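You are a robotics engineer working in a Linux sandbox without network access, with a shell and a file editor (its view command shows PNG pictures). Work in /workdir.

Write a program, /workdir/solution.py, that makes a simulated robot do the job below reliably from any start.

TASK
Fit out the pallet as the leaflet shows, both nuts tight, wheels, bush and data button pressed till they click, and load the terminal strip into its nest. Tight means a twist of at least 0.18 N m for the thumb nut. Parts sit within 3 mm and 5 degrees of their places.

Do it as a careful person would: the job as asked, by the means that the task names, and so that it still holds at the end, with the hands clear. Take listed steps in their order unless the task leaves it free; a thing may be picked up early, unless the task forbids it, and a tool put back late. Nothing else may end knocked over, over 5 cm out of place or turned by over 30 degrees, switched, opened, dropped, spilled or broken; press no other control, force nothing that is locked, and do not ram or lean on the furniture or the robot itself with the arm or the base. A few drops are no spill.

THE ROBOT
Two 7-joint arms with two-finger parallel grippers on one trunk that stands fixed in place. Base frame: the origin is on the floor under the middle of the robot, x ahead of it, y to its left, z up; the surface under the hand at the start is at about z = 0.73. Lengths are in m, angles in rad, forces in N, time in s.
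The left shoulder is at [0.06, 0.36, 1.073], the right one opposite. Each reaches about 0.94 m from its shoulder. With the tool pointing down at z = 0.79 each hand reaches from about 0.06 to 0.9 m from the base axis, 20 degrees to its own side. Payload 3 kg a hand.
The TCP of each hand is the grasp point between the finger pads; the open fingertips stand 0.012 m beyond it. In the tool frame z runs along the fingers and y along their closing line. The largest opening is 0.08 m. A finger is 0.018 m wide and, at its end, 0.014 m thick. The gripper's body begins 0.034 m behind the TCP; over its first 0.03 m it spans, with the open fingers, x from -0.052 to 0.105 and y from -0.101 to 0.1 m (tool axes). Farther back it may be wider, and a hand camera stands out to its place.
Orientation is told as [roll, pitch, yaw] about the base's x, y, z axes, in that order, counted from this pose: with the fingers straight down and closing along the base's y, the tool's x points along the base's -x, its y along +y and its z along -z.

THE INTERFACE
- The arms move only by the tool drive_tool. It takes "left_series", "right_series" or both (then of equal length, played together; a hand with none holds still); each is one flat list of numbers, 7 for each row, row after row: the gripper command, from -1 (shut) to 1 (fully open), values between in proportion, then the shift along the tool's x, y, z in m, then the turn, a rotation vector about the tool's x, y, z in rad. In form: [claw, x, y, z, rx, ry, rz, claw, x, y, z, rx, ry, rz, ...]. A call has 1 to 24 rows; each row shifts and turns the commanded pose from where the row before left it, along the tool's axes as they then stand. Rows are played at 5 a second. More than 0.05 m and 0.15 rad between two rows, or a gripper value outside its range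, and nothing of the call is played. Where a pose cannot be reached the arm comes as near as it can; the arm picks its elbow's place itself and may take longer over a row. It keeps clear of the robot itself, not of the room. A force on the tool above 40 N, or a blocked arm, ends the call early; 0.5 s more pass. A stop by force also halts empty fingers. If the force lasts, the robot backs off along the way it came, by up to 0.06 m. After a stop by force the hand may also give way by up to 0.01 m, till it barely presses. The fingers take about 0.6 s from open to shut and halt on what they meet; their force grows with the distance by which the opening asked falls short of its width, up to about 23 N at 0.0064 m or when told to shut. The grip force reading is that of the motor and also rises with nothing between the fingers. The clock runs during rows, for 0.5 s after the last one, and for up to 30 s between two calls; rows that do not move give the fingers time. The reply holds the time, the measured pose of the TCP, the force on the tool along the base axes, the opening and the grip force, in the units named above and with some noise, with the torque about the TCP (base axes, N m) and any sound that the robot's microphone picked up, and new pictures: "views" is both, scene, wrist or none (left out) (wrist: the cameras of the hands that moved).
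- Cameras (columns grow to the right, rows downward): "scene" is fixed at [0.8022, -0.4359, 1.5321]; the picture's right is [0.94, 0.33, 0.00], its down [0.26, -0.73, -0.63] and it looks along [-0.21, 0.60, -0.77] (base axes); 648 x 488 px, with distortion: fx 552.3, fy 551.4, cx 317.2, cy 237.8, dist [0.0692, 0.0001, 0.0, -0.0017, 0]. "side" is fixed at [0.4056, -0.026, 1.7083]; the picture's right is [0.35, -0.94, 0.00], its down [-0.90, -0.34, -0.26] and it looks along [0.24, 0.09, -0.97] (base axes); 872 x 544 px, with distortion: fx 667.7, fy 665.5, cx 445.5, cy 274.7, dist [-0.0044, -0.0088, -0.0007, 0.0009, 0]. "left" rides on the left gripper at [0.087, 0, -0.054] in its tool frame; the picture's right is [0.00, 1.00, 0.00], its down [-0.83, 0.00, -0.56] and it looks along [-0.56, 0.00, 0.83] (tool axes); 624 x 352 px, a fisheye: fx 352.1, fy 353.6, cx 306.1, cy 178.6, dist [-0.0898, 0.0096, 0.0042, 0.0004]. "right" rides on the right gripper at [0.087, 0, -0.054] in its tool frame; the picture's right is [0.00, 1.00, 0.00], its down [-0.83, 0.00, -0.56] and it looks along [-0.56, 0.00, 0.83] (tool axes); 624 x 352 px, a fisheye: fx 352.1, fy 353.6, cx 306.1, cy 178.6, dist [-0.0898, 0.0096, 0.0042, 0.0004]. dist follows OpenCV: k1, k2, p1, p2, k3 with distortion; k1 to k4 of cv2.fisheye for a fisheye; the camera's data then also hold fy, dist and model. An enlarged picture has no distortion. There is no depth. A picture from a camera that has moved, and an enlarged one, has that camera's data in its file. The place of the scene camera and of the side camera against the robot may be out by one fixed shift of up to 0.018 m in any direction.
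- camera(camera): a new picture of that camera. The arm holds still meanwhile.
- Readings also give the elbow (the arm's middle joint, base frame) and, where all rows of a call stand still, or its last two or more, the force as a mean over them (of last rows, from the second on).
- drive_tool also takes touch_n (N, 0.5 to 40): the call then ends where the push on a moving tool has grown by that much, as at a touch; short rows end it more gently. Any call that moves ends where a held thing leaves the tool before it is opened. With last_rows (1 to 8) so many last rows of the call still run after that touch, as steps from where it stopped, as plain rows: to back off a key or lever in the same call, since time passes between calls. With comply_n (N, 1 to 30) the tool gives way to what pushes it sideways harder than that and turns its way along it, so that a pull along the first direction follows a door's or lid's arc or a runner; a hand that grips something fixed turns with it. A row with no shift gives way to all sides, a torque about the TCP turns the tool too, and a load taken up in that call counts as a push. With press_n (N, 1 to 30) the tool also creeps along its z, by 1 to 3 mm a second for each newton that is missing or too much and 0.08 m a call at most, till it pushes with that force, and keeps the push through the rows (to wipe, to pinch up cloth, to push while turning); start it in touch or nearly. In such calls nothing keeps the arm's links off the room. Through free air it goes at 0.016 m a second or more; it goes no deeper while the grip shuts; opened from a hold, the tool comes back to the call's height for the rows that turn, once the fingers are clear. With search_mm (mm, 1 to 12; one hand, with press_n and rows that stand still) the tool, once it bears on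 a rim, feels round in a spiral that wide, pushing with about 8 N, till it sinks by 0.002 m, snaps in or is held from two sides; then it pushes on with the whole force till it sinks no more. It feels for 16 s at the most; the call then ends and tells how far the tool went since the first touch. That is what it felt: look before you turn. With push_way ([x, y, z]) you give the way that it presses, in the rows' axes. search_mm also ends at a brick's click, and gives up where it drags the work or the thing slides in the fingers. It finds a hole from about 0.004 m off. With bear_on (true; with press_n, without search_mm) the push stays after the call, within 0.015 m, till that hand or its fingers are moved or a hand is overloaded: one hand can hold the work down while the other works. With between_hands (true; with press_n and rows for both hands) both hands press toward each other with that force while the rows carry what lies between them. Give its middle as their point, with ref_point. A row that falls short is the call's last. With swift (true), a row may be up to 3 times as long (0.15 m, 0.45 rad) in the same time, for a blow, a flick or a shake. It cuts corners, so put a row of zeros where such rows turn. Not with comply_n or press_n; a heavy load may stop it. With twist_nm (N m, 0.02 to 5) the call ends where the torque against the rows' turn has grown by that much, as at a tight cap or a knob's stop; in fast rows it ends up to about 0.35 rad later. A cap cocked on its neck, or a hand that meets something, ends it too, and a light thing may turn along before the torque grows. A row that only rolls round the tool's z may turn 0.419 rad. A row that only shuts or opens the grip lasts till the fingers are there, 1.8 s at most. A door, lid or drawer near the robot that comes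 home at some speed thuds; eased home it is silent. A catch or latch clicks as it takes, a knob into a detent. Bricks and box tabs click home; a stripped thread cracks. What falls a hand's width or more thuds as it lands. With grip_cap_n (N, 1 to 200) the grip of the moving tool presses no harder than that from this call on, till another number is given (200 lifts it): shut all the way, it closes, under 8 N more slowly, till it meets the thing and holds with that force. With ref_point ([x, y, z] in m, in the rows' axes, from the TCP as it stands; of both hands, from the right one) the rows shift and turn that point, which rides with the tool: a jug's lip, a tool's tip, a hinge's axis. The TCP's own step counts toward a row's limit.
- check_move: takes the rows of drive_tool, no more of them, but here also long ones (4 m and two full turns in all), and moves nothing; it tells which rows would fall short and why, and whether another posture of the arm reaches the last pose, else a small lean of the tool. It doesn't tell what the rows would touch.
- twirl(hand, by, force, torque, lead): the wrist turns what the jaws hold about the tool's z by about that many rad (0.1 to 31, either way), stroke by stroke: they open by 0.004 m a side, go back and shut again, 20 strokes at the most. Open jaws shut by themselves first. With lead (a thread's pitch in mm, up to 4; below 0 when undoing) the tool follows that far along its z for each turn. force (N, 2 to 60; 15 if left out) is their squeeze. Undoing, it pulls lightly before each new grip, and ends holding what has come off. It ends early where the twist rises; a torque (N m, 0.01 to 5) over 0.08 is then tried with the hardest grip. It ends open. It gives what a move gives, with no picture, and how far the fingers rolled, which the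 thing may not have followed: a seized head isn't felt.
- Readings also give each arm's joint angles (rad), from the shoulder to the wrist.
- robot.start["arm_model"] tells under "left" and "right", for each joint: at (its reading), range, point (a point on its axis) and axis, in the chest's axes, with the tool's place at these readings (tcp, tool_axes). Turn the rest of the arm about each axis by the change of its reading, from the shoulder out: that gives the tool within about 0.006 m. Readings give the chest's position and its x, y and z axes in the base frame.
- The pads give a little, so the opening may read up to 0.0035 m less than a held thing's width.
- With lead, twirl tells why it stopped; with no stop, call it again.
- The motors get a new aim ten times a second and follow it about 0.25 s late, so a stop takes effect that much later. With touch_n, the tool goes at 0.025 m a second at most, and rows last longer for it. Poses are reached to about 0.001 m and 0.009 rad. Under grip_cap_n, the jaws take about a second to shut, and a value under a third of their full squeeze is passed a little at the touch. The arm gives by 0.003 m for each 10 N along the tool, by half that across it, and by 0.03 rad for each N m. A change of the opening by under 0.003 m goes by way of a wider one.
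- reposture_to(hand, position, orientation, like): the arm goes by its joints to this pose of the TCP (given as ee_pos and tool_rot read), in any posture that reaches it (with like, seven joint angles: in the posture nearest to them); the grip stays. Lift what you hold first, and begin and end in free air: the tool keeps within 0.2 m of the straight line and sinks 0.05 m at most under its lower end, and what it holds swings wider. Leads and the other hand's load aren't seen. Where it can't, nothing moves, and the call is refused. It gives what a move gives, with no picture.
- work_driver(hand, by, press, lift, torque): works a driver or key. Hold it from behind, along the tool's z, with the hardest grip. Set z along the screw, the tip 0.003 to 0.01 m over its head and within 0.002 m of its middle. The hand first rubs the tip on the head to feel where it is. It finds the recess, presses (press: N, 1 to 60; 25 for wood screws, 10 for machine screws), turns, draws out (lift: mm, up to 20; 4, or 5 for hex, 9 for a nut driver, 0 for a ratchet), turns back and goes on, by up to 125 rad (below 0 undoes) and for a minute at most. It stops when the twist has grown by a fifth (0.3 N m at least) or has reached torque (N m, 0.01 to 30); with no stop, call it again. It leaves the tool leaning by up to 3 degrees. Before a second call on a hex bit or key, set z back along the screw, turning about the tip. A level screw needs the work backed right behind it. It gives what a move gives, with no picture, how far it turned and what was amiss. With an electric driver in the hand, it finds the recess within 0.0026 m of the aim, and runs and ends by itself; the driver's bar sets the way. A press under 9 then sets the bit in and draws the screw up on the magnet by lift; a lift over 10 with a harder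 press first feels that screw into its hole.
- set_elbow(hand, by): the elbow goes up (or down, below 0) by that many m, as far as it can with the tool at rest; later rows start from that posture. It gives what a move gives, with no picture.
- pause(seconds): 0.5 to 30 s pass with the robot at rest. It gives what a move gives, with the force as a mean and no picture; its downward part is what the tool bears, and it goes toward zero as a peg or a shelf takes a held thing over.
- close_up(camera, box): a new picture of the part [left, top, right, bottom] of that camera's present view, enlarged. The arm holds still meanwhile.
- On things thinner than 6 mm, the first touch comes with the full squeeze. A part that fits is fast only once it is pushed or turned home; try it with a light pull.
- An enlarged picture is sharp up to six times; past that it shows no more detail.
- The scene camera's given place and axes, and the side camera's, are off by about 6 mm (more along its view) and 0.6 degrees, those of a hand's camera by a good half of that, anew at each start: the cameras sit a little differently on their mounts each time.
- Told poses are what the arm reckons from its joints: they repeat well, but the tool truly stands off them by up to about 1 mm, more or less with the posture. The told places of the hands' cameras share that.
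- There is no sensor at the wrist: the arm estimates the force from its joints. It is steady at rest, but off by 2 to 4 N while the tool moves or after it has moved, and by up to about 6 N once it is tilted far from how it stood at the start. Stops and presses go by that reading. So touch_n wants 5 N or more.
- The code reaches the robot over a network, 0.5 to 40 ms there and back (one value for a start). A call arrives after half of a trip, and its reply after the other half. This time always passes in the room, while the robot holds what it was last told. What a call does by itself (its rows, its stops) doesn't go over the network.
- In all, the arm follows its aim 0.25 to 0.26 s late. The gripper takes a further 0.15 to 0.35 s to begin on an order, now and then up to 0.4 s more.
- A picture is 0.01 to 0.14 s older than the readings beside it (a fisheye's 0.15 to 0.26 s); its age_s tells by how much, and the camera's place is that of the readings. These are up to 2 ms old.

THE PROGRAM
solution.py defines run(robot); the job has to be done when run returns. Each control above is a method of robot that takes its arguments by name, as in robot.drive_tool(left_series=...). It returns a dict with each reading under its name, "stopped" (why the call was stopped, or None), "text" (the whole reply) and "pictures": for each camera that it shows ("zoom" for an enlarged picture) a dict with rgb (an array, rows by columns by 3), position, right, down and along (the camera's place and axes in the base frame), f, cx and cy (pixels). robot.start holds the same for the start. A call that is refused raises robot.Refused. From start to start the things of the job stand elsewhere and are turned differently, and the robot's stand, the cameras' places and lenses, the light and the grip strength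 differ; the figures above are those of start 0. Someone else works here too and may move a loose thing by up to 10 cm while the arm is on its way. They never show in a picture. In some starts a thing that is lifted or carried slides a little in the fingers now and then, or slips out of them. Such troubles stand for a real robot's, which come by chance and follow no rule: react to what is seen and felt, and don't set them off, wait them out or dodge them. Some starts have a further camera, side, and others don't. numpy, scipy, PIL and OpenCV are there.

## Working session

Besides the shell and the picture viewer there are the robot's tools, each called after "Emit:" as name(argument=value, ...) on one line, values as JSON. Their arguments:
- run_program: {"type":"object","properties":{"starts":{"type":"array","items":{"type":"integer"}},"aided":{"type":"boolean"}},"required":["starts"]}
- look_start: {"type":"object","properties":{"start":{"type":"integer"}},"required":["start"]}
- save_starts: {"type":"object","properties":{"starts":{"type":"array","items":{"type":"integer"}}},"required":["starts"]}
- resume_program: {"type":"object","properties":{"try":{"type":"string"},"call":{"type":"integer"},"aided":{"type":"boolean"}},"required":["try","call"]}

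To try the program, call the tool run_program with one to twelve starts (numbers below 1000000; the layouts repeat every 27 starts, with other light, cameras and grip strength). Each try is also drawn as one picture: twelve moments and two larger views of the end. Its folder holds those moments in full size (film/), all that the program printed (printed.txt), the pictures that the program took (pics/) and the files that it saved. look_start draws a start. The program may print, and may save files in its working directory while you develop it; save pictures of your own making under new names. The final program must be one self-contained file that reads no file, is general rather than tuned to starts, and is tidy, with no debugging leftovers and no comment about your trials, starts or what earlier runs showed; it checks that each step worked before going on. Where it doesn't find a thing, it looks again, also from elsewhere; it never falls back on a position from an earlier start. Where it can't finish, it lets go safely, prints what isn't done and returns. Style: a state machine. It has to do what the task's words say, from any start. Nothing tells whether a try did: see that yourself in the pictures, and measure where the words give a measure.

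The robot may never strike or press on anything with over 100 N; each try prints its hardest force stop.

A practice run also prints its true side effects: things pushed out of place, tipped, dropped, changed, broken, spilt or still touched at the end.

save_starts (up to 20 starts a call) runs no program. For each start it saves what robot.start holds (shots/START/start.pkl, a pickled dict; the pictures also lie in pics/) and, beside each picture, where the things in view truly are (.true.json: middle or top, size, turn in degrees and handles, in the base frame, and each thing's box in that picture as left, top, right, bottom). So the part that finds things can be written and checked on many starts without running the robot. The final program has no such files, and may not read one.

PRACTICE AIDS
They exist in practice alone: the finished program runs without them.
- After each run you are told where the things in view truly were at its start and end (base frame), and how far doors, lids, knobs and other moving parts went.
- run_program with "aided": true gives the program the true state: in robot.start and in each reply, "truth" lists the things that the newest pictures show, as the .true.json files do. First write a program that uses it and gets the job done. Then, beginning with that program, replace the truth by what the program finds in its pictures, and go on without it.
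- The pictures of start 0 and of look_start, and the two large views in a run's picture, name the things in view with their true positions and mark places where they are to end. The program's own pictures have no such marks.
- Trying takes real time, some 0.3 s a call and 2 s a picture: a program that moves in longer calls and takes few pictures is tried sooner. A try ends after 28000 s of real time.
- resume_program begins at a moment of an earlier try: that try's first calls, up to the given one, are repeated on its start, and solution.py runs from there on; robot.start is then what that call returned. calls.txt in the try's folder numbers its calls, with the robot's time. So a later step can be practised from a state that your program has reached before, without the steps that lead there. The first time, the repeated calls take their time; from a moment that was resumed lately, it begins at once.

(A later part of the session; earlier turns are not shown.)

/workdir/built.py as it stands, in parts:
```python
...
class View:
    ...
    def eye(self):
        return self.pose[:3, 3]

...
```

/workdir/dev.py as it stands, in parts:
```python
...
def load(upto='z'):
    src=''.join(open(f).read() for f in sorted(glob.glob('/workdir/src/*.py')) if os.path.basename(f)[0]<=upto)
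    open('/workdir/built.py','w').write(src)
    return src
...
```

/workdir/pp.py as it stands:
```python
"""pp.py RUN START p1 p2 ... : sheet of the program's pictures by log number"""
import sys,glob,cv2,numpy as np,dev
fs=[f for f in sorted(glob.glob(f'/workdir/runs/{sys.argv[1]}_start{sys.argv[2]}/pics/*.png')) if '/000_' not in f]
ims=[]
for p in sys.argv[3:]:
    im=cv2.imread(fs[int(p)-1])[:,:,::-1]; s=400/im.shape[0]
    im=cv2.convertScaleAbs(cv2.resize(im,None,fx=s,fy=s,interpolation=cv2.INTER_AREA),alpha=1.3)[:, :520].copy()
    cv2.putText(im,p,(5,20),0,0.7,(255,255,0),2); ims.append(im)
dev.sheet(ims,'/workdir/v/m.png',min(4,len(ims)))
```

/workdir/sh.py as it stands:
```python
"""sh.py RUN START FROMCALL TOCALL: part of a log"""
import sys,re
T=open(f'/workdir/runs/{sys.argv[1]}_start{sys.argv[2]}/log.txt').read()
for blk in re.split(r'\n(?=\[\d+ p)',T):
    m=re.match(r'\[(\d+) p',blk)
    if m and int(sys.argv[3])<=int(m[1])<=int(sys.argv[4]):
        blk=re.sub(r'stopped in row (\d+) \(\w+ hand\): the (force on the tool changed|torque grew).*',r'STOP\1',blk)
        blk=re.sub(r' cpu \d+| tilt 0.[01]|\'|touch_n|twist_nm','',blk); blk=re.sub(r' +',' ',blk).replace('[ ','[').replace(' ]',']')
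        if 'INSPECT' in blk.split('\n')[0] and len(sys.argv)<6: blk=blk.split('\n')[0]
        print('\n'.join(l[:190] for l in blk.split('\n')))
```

Emit:
run_program(starts=[7])

```text
start 7: the program ran to its end; ended at 226 s after 94 calls; force stops 0; side effects: none; picture: runs/025_start7/film.png
truly, at the start (base frame, m): steel dowel middle [0.63, 0.195, 0.758], turned -90.0 degrees; steel dowel middle [0.695, 0.195, 0.758], turned -90.0 degrees; nest block middle [0.78, 0.265, 0.748], turned -90.0 degrees; sensor flag middle [0.7, -0.08, 0.757], turned -90.0 degrees; terminal strip middle [0.617, -0.076, 0.748], turned -123.0 degrees; corner wheel middle [0.622, 0.07, 0.746], turned -43.0 degrees; corner wheel middle [0.564, 0.376, 0.742], turned -112.0 degrees; corner wheel middle [0.595, 0.19, 0.746], turned 39.0 degrees; corner wheel middle [0.689, 0.441, 0.736], turned -41.0 degrees; thumb nut middle [0.625, -0.294, 0.738], turned -150.0 degrees; thumb nut middle [0.596, 0.12, 0.747], turned 16.0 degrees; index bush middle [0.761, -0.249, 0.75], turned 13.0 degrees; data button middle [0.637, 0.021, 0.75], turned -152.0 degrees; blue hose plug middle [0.682, -0.374, 0.747], turned -112.0 degrees; pallet kit board middle [0.7, 0.06, 0.741], turned -90.0 degrees; red hose plug middle [0.727, -0.374, 0.747], turned -112.0 degrees
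truly, at the end (base frame, m): steel dowel middle [0.63, 0.195, 0.758], turned -90.0 degrees; steel dowel middle [0.695, 0.195, 0.758], turned -90.0 degrees; nest block middle [0.78, 0.265, 0.748], turned -90.0 degrees; sensor flag middle [0.7, -0.08, 0.757], turned -90.0 degrees; terminal strip middle [0.617, -0.076, 0.748], turned -123.0 degrees; corner wheel middle [0.622, 0.07, 0.746], turned -43.0 degrees; corner wheel middle [0.564, 0.376, 0.742], turned -112.0 degrees; corner wheel middle [0.595, 0.19, 0.746], turned 39.0 degrees; corner wheel middle [0.689, 0.441, 0.736], turned -41.0 degrees; thumb nut middle [0.625, -0.294, 0.738], turned -150.0 degrees; thumb nut middle [0.596, 0.12, 0.747], turned 16.0 degrees; index bush middle [0.761, -0.249, 0.75], turned 13.0 degrees; data button middle [0.637, 0.021, 0.75], turned -152.0 degrees; pallet kit board middle [0.7, 0.06, 0.741], turned -90.0 degrees; pallet plate middle [0.74, 0.06, 0.763], turned -90.0 degrees; pallet leaflet middle [0.944, 0.053, 0.863], turned -90.0 degrees
```

```bash
cd /workdir && cat runs/025_start7/log.txt | sed 's/  */ /g; s/\[ /[/g; s/ \]/]/g' | grep -v "^ \[\]" | grep -i "left\|^ \[" | cut -c1-150 | head -120
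```

```text
pal left [0.7 0.08 0.9] elbow [0.3 0.28 1.28] q [0.25 0.64 0.2 1.59 -0.15 0.93 0.09]
pal left [0.73 0.11 0.9] elbow [0.33 0.31 1.25] q [0.09 0.74 0.36 1.46 -0.28 0.99 -0.91]
pal left [0.7 0.03 0.9] elbow [0.3 0.24 1.26] q [0.46 0.7 0.02 1.48 -0.01 0.96 1.06]
sur left [0.58 0.33 1.05] elbow [0.12 0.36 1.39] q [0.2 -0.07 -0.14 2.21 -0.01 0.99 0.07]
sur left [0.58 0.06 1.05] elbow [0.18 0.3 1.37] q [0.43 0.17 0.11 1.92 -0.02 1.06 0.55]
sur left [0.59 0.18 0.96] elbow [0.19 0.31 1.37] q [0.35 0.17 -0.02 2.17 0. 0.8 0.33]
sur left [0.59 0.42 0.96] elbow [0.17 0.37 1.38] q [0.09 0.1 -0.2 2.26 0.03 0.78 -0.14]
home left [0.42 0.4 1.03] elbow [-0.03 0.38 1.39] q [0.08 -0.54 -0.19 2.71 -0.12 0.97 -0.02]
pal left [0.7 0.08 0.9] elbow [0.29 0.26 1.28] q [0.38 0.63 0.04 1.6 -0.03 0.91 0.01]
pal left [0.73 0.11 0.9] elbow [0.32 0.29 1.26] q [0.2 0.72 0.21 1.47 -0.17 0.98 -0.96]
pal left [0.7 0.03 0.9] elbow [0.29 0.23 1.26] q [0.56 0.71 -0.11 1.47 0.1 0.96 1.]
sur left [0.58 0.33 1.05] elbow [0.12 0.36 1.39] q [0.39 -0.07 -0.33 2.21 -0.02 0.99 0.08]
sur left [0.58 0.06 1.05] elbow [0.17 0.29 1.37] q [0.6 0.17 -0.07 1.92 0.02 1.05 0.52]
sur left [0.59 0.18 0.96] elbow [0.18 0.3 1.37] q [0.55 0.18 -0.22 2.17 0.05 0.81 0.3]
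sur left [0.59 0.42 0.96] elbow [0.17 0.36 1.38] q [0.27 0.11 -0.39 2.26 0.06 0.78 -0.15]
home left [0.42 0.4 1.03] elbow [-0.03 0.42 1.38] q [0.26 -0.56 -0.37 2.7 -0.24 0.98 0.08]
 UP 107.8 left [0.42 0.4 1.03] elbow [-0.03 0.38 1.39] q [0.05 -0.54 -0.16 2.7 -0.1 0.97 -0.03]
 ['left hand out of reach, approached as far as the arm can: row 1']
 ['right hand out of reach, approached as far as the arm can: row 1']
pal left [0.7 0.08 0.9] elbow [0.3 0.27 1.28] q [0.35 0.63 0.07 1.6 -0.05 0.91 0.04]
 UP 113.0 left [0.7 0.08 0.9] elbow [0.3 0.27 1.28] q [0.35 0.63 0.07 1.6 -0.05 0.91 0.04]
 ['left hand out of reach, approached as far as the arm can: row 1']
pal left [0.73 0.11 0.9] elbow [0.32 0.29 1.26] q [0.17 0.72 0.24 1.46 -0.19 0.98 -0.95]
 UP 116.6 left [0.73 0.11 0.9] elbow [0.32 0.29 1.26] q [0.17 0.72 0.24 1.46 -0.19 0.98 -0.95]
 ['left hand out of reach, approached as far as the arm can: row 1']
pal left [0.7 0.03 0.9] elbow [0.29 0.23 1.26] q [0.54 0.71 -0.09 1.47 0.07 0.97 1.02]
 UP 121.8 left [0.7 0.03 0.9] elbow [0.29 0.23 1.26] q [0.54 0.71 -0.09 1.47 0.07 0.97 1.02]
 ['left hand out of reach, approached as far as the arm can: row 1']
 ['right hand out of reach, approached as far as the arm can: row 1']
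 ['right hand out of reach, approached as far as the arm can: row 1']
 ['right hand out of reach, approached as far as the arm can: row 1']
sur left [0.58 0.33 1.05] elbow [0.12 0.36 1.39] q [0.35 -0.07 -0.29 2.21 -0.02 0.99 0.07]
 UP 147.1 left [0.58 0.33 1.05] elbow [0.12 0.36 1.39] q [0.35 -0.07 -0.29 2.21 -0.02 0.99 0.07]
 ['left hand out of reach, approached as far as the arm can: row 1']
sur left [0.58 0.06 1.05] elbow [0.17 0.29 1.37] q [0.56 0.17 -0.04 1.92 0.01 1.06 0.52]
 UP 150.6 left [0.58 0.06 1.05] elbow [0.17 0.29 1.37] q [0.56 0.17 -0.04 1.92 0.01 1.06 0.52]
 ['left hand out of reach, approached as far as the arm can: row 1']
 ['right hand out of reach, approached as far as the arm can: row 1']
 ['right hand out of reach, approached as far as the arm can: row 1']
 ['right hand out of reach, approached as far as the arm can: row 1']
sur left [0.59 0.18 0.96] elbow [0.18 0.31 1.37] q [0.5 0.17 -0.17 2.17 0.04 0.8 0.3]
 UP 169.2 left [0.59 0.18 0.96] elbow [0.18 0.31 1.37] q [0.5 0.17 -0.17 2.17 0.04 0.8 0.3]
 ['left hand out of reach, approached as far as the arm can: row 1']
sur left [0.59 0.42 0.96] elbow [0.17 0.36 1.38] q [0.23 0.11 -0.35 2.26 0.05 0.78 -0.15]
 UP 172.6 left [0.59 0.42 0.96] elbow [0.17 0.36 1.38] q [0.23 0.11 -0.35 2.26 0.05 0.78 -0.15]
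 ['left hand out of reach, approached as far as the arm can: row 1']
home left [0.42 0.4 1.03] elbow [-0.03 0.41 1.38] q [0.22 -0.55 -0.32 2.7 -0.2 0.98 0.06]
 UP 175.7 left [0.42 0.4 1.03] elbow [-0.03 0.41 1.38] q [0.22 -0.55 -0.32 2.7 -0.2 0.98 0.06]
 ['left hand out of reach, approached as far as the arm can: row 1']
 ['right hand out of reach, approached as far as the arm can: row 1']
y0 l0 left [0.66 0.08 0.88] elbow [0.27 0.25 1.29] q [0.53 0.58 -0.1 1.76 0.07 0.81 0.39]
 UP 181.7 left [0.66 0.08 0.88] elbow [0.27 0.25 1.29] q [0.53 0.58 -0.1 1.76 0.07 0.81 0.39]
 ['left hand out of reach, approached as far as the arm can: row 1']
y90 l-30 left [0.66 0.08 0.88] elbow [0.28 0.27 1.3] q [0.4 0.54 -0.04 1.87 0.83 0.72 1.3]
 UP 186.3 left [0.66 0.08 0.88] elbow [0.28 0.27 1.3] q [0.4 0.54 -0.04 1.87 0.83 0.72 1.3]
 ['left hand out of reach, approached as far as the arm can: row 1']
y-90 l0 left [0.66 0.08 0.88] elbow [0.29 0.28 1.29] q [0.29 0.58 0.17 1.76 -0.12 0.81 -1.06]
 UP 193.6 left [0.66 0.08 0.88] elbow [0.29 0.28 1.29] q [0.29 0.58 0.17 1.76 -0.12 0.81 -1.06]
 ['left hand out of reach, approached as far as the arm can: row 1']
y-90 l30 left [0.66 0.08 0.88] elbow [0.3 0.35 1.29] q [-0.12 0.61 0.53 1.91 0.38 0.56 -1.58]
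 UP 196.6 left [0.66 0.08 0.88] elbow [0.29 0.32 1.3] q [0.02 0.57 0.38 1.9 0.53 0.59 -1.67]
 ['left hand out of reach, approached as far as the arm can: row 1']
y-90 l-30 left [0.66 0.08 0.88] elbow [0.28 0.2 1.25] q [0.65 0.74 -0.13 1.48 -0.37 1.23 -0.85]
 UP 200.2 left [0.66 0.08 0.88] elbow [0.28 0.2 1.25] q [0.65 0.74 -0.13 1.48 -0.37 1.23 -0.85]
 ['left hand out of reach, approached as far as the arm can: row 1']
y0 l-35 left [0.66 0.08 0.88] elbow [0.35 0.24 1.17] q [0.46 1.02 -0.17 0.96 0.33 1.76 0.29]
 UP 204.8 left [0.66 0.08 0.88] elbow [0.35 0.24 1.17] q [0.46 1.02 -0.17 0.96 0.33 1.76 0.29]
 ['left hand out of reach, approached as far as the arm can: row 1']
 ['right hand out of reach, approached as far as the arm can: row 1']
 ['right hand out of reach, approached as far as the arm can: row 1']
 ['right hand out of reach, approached as far as the arm can: row 1']
 ['right hand out of reach, approached as far as the arm can: row 1']
```

```bash
cd /workdir && cat > ik.py <<'E'
"""offline model of the arm's IK"""
import numpy as np,cv2
from scipy.spatial.transform import Rotation as Ro
def rod(v): return cv2.Rodrigues(np.asarray(v,float))[0]
CH=np.array([0,0,1.073])
def fk(m,q):
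    R=np.eye(3); t=np.zeros(3); P=[];A=[]
    for i in range(7):
        p=R@np.array(m['point'][i])+t; a=R@np.array(m['axis'][i]); a/=np.linalg.norm(a); P.append(p);A.append(a)
        Ri=rod(a*(q[i]-m['at'][i])); R=Ri@R; t=Ri@(t-p)+p
    T=np.eye(4); T[:3,3]=R@np.array(m['tcp'])+t+CH; T[:3,:3]=Ro.from_matrix(R@np.array(m['tool_axes']).T).as_matrix()
    return T,np.array(P)+CH,np.array(A)
def step(m,q,G,W=None,it=4,pull=0,rest=None):
    W=np.ones(7) if W is None else W
    for _ in range(it):
        T,P,A=fk(m,q); J=np.vstack([np.cross(A,T[:3,3]-P).T,A.T])
        e=np.r_[G[:3,3]-T[:3,3],Ro.from_matrix(G[:3,:3]@T[:3,:3].T).as_rotvec()]
        Jp=(J*W).T@np.linalg.inv((J*W)@J.T+1e-6*np.eye(6))
        q=q+Jp@e
        if pull: q=q+(np.eye(7)-Jp@J)@(pull*(rest-q))
    return q
if __name__=='__main__':
    import pickle
    np.set_printoptions(precision=2,suppress=True,linewidth=200)
    M,data=pickle.load(open('runs/025_start7/data.pkl','rb'))
    Q={h:np.array(M[h]['at']) for h in M}; errs=[]
    for h,rows,q1,el,pos,rot in data:
        q=Q[h].copy()
        if rows is not None:
            T=fk(M[h],q)[0]
            for r in np.reshape(rows,(-1,7)):
                for k in range(2):
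                    D=np.eye(4); D[:3,3]=r[1:4]*(k+1)/2; D[:3,:3]=rod(r[4:]*(k+1)/2); q=step(M[h],q,T@D,it=2)
                T=T@D
            errs.append((q[2]-q1[2],q1[2]-Q[h][2]))
        Q[h]=np.array(q1)
    errs=np.array(errs); print(errs.std(0),np.abs(errs).max(0)); print(errs[:30].T)
E
python ik.py
```

```text
[0.02 0.27] [0.05 1.06]
[[ 0.    0.    0.    0.01 -0.01 -0.    0.    0.01  0.01 -0.01 -0.01  0.02  0.01  0.01  0.01 -0.02 -0.02 -0.01  0.02 -0.01 -0.   -0.01  0.02  0.01  0.01 -0.02  0.01 -0.02 -0.03  0.03]
 [-0.25  0.14  0.16 -0.34 -0.22  0.28 -0.16  0.3  -0.26  0.07  0.24 -0.35  0.29 -0.11  0.13 -0.32  0.22 -0.18  0.01  0.24  0.16 -0.32 -0.26  0.26 -0.17  0.33 -0.23  0.04  0.26 -0.33]]
```

```bash
cd /workdir && python sh.py 024 11 70 130 | grep -v "identify: [twdb]\|^ terminal\|^ flag" | cut -c1-170; python - <<'E'
import pickle,numpy as np
M,data=pickle.load(open('/workdir/runs/025_start7/data.pkl','rb'))
last={}
for h,rows,q,el,pos,rot in data:
    if rows is None and abs(q[0]-last[h][0][0])>0.02: print(h,np.round((np.array(pos)-last[h][1])*1e3,1),np.round(np.array(rot)-last[h][2],3),round(q[0]-last[h][0][0],2))
    last[h]=(q,np.array(pos),np.array(rot))
E
```

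```text
[72 p36] 98s CHECK
 p37 measure_pallet: [739.7 9.4 757.3] yaw 0.2 0.90
 p37 measure_seated: dowel 0.86 [0.1 -0.1 -0.3] [0.4 0.3 0.]
[73 p37] 98s CHOOSE
 nest [779.9 215.8 747.5] yaw 0.2 left -> (0, 0) cost 3.6 w 56.0 play 5 lean 0/0
[73 p37] 98s APPROACH
 p38 look_again: 0.88 [-0.6 -0.6 -1.] [0.1 0. 0.]
[75 p38] 101s GRASP
 [77] l {: 9} [779.5 255.8 753.6] F[1.9 -0.5 1.1] Tz 0.2 op 66.4 
[79 p38] 107s CARRY
 [80] l {} [741.1 48.6 818.2] F[1.7 0.2 -0.9] Tz 0.05 op 0.0 stopped in row 11 (left hand): the held thing left the tool; the commanded pose is now the measured one
 MISHAP the left arm was stopped in row 11 (left hand): the held thing left the tool; the commanded pose is now the measured one
[80 p38] 110s RECOVER
[80 p38] 110s INSPECT
[82 p39] 113s SURVEY
 p42 identify: nest 0.25 [764.1 146.2 761.1] tilt 10.8 yaw -0.9 from [778.9 148.5]
 p52 identify: nest 0.26 [762.8 149. 761.4] tilt 10.5 yaw -0.8 from [781. 157.8]
 p57 identify: nest 0.15 [758.7 145.5 765.1] tilt 180.0 yaw -8.6 from [776.4 169.7]
 p61 identify: nest 0.25 [778.8 120.4 765.] tilt 180.0 yaw 25.2 from [799.4 161.3]
 p63 identify: nest 0.21 [769.8 140.1 759.4] tilt 8.9 yaw 173.7 from [780.1 158.]
 p65 identify: nest 0.32 [753. 128.1 767.3] tilt 19.1 yaw -176.2 from [775.5 135.4]
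 p68 identify: nest 0.31 [766. 123.8 764.8] tilt 4.4 yaw 4.9 from [778.1 102.3]
 p70 identify: nest 0.29 [757.9 122.2 780.9] tilt 90.3 yaw -90.5 from [774.5 138.1]
 MISHAP not found: nest
[127 p71] 165s RECOVER
[127 p71] 165s INSPECT
[130 p72] 172s SURVEY
 p75 identify: nest 0.26 [769.7 145.8 761.4] tilt 10.6 yaw 179.3 from [779.5 149.4]
 p85 identify: nest 0.23 [767.2 140.4 765.1] yaw -171.8 from [777.6 157.4]
 p91 identify: nest 0.13 [743.9 122.4 785.1] tilt 90.0 yaw -127.3 from [778.6 175.9]
 p94 identify: nest 0.23 [763.4 95.2 777.5] tilt 9.5 yaw 44.6 from [800. 162.4]
 p98 identify: nest 0.25 [756.2 138.6 760.5] tilt 9.2 yaw -178.0 from [780.5 157.9]
 p102 identify: nest 0.26 [743. 129.5 781.] tilt 89.6 yaw -84.2 from [783.5 135.8]
 p106 identify: nest 0.32 [765.4 123.8 765.8] tilt 4.5 yaw 5.0 from [778.3 102.1]
 p108 identify: nest 0.22 [764.5 121.2 765.1] tilt 180.0 yaw 6.9 from [777.2 138.3]
 MISHAP not found: nest
left [ 0.1 -0.6  0.5] [-0.001  0.003  0.   ] -0.21
right [0.3 0.  0.2] [0.    0.001 0.   ] 0.08
right [ 0.1 -0.1  0.2] [-0.002 -0.002  0.   ] 0.08
left [ 0.1 -0.1  0.1] [0. 0. 0.] 0.14
right [-0.1  0.2  0. ] [0. 0. 0.] 0.07
right [-0.3 -0.1 -0.3] [0.002 0.    0.   ] 0.36
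right [0.  0.  0.1] [ 0.    -0.002  0.   ] -0.3
```

```bash
cd /workdir && python pp.py 024 11 39 42 52 57 61 63 65 68
```

```text
(no output)
```

View /workdir/v/m.png

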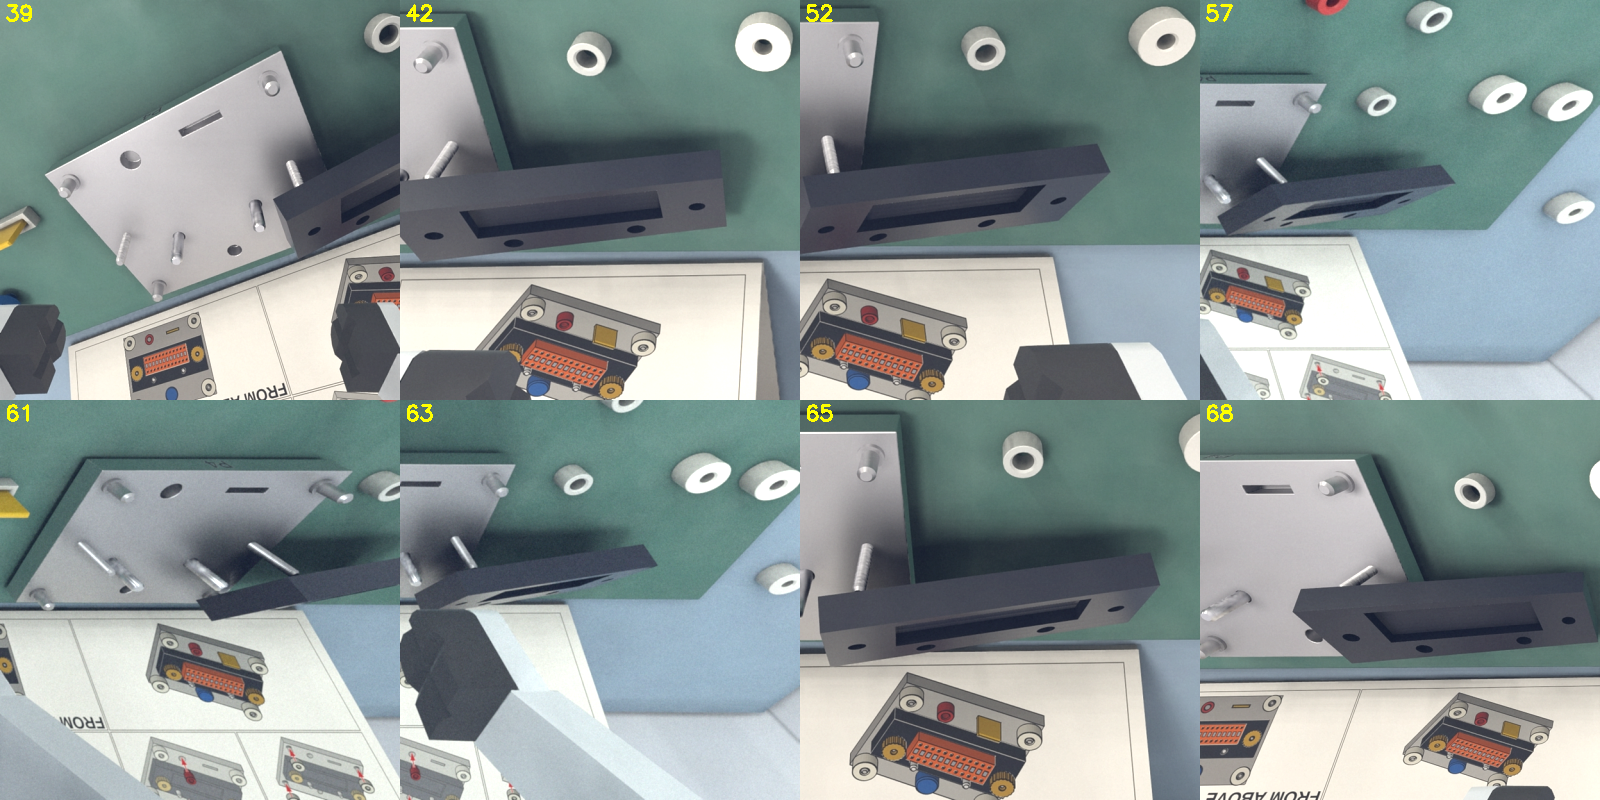

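```bash
cd /workdir && cat ed.py mock.py && cp -r src src_024
```

```text
def sub(f,a,b,n=1):
    f='/workdir/'+f; s=open(f).read(); assert a in s,(f,a); open(f,'w').write(s.replace(a,b) if n==0 else s.replace(a,b,n))
def cut(f,a,b,new):
    """replace from the start of a up to the start of b (None: the end)"""
    f='/workdir/'+f; s=open(f).read(); i=s.index(a); j=len(s) if b is None else s.index(b,i+1); open(f,'w').write(s[:i]+new+s[j:])
"""a crude stand-in for the robot, with perception replaced by the truth: tests the flow of the state machine"""
import sys,pickle,time
exec(open('t11.py').read().split("if __name__")[0].replace("dev.load('g')","dev.load('z')"))
import random
class Refused(Exception): pass
class Mock:
    Refused=Refused
    def __init__(s,n,trouble=0):
        s.start=pickle.load(open(f'shots/{n}/start.pkl','rb')); s.arms,s.world,_,_=setup(n); s.t=0; s.n=0; s.trouble=trouble; s.rng=random.Random(n)
        s.pose={a.hand:a.pose for a in s.arms}; s.open={h:.08 for h in HANDS}; s.turned=0; s.job=None; s.minspare=1; s.held={}
    def reply(s,stopped=None,text=''):
        r={'stopped':stopped,'text':text,'time_s':s.t}
        for h in HANDS:
            r[h+'_ee_pos']=s.pose[h][:3,3].tolist(); r[h+'_tool_rot']=Rotation.from_matrix(s.pose[h][:3,:3]@TOOL_DOWN).as_euler('xyz').tolist(); r[h+'_opening']=s.open[h]; r[h+'_ft_torque']=[0,0,.2]
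        return r
    def drive_tool(s,**kw):
        s.n+=1; stopped=None; text=''; state=s.job.now
        for a in s.arms:
            h=a.hand
            if h+'_series' not in kw: continue
            rows=np.array(kw[h+'_series']).reshape(-1,7); assert 1<=len(rows)<=24; s.t+=.5+.2*len(rows)
            for r in rows:
                assert np.linalg.norm(r[1:4])<=.05 and (np.linalg.norm(r[4:])<=.15 or (abs(r[6])<=.419 and r[4]==r[5]==0)),(state,r)
                s.pose[h]=s.pose[h]@pose(r[1:4],turn(r[4:])); sp,roll,_=a.posture(s.pose[h][None])
                if sp[0]<.004 or not a.roll_range[0]+.1<roll[0]<a.roll_range[1]-.1: print('   reach',state,h,s.pose[h][:3,3]*1e3,sp*1e3,roll/DEG)
                w=(r[0]+1)*.04
                if w<.001 and s.open[h]>w:
                    if state=='grasp' and h not in s.held:
                        m=s.job.move; s.open[h]=m.grip.width*MM-.001; p=min(s.world.loose,key=lambda p:distance(p.pose,m.part.pose)); s.held[h]=(p,inverse(m.grip.tool)); s.world.loose.remove(p)
                    elif state=='tighten': s.open[h]=.025
                    elif state=='pull_pallet': s.open[h]=.0078
                elif w>.001:
                    s.open[h]=w
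                    if h in s.held:
                        p,rel=s.held.pop(h); p.pose=righted(p.kind,levelled(s.pose[h]@rel))
                        if state!='insert': s.world.loose.append(p)
            if 'touch_n' in kw and state in('insert','set_down'):
                m=s.job.move; z=(m.target@inverse(s.job.held))[2,3]
                if s.rng.random()<s.trouble and state=='insert': z+=m.part.kind.travel*MM
                elif m.part.kind.clicks: text='heard: snap'
                s.pose[h][2,3]=z; stopped='as much as was asked'
            if 'twist_nm' in kw:
                s.turned+=1
                if s.turned>12: stopped='the amount asked'; s.turned=0 if kw['twist_nm']>.35 else s.turned
            if h in s.held and state=='carry' and s.rng.random()<s.trouble:
                s.world.loose.append(s.held.pop(h)[0]); s.open[h]=0; stopped='a held thing left'
        return s.reply(stopped,text)
class FakeView:
    screens=[]
def test(n,trouble):
    m=Mock(n,trouble); w=m.world; g=globals(); R=m.rng
    Arm.overview=lambda s:FakeView(); Arm.close_up=lambda s,*a:FakeView()
    g.update(find_board=lambda v:w.board,find_pallet=lambda v,b:m.job.bench.pallet if m.job.bench.pallet is not None else w.pallet,find_leaflet=lambda v,b:w.leaflet,fit=lambda sh,st,*a,**k:(st,1),calibrate=lambda v,s,p:(np.eye(4),p),agreement=lambda *a:1,
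      search_holders=lambda *a:None,search_table=lambda a,b,*r,**k:[b.enter(Part(p.kind,p.pose.copy())) for p in w.loose],look_again=lambda a,b,p:Part(p.kind,p.pose,float(R.random()>trouble/2)),measure_pallet=lambda *a:FakeView(),
      measure_held=lambda a,k,h:h if R.random()>trouble/2 else None,measure_seated=lambda v,b,s:Part(s.kind,s.on(b.pallet)))
    job=m.job=Job(m)
    for st in State:
        if st is not State.END:
            def mk(name,f):
                def h(): job.now=name; return f()
                return h
            setattr(job,st.name.lower(),mk(st.name.lower(),getattr(job,st.name.lower())))
    t0=time.time(); job.run(); print(n,f'sim {m.t:.0f}s calls {m.n} cpu {time.time()-t0:.0f}s',flush=True)
if __name__=='__main__':
    for n in [int(a) for a in sys.argv[2:]] or range(27): test(n,float(sys.argv[1]))
```

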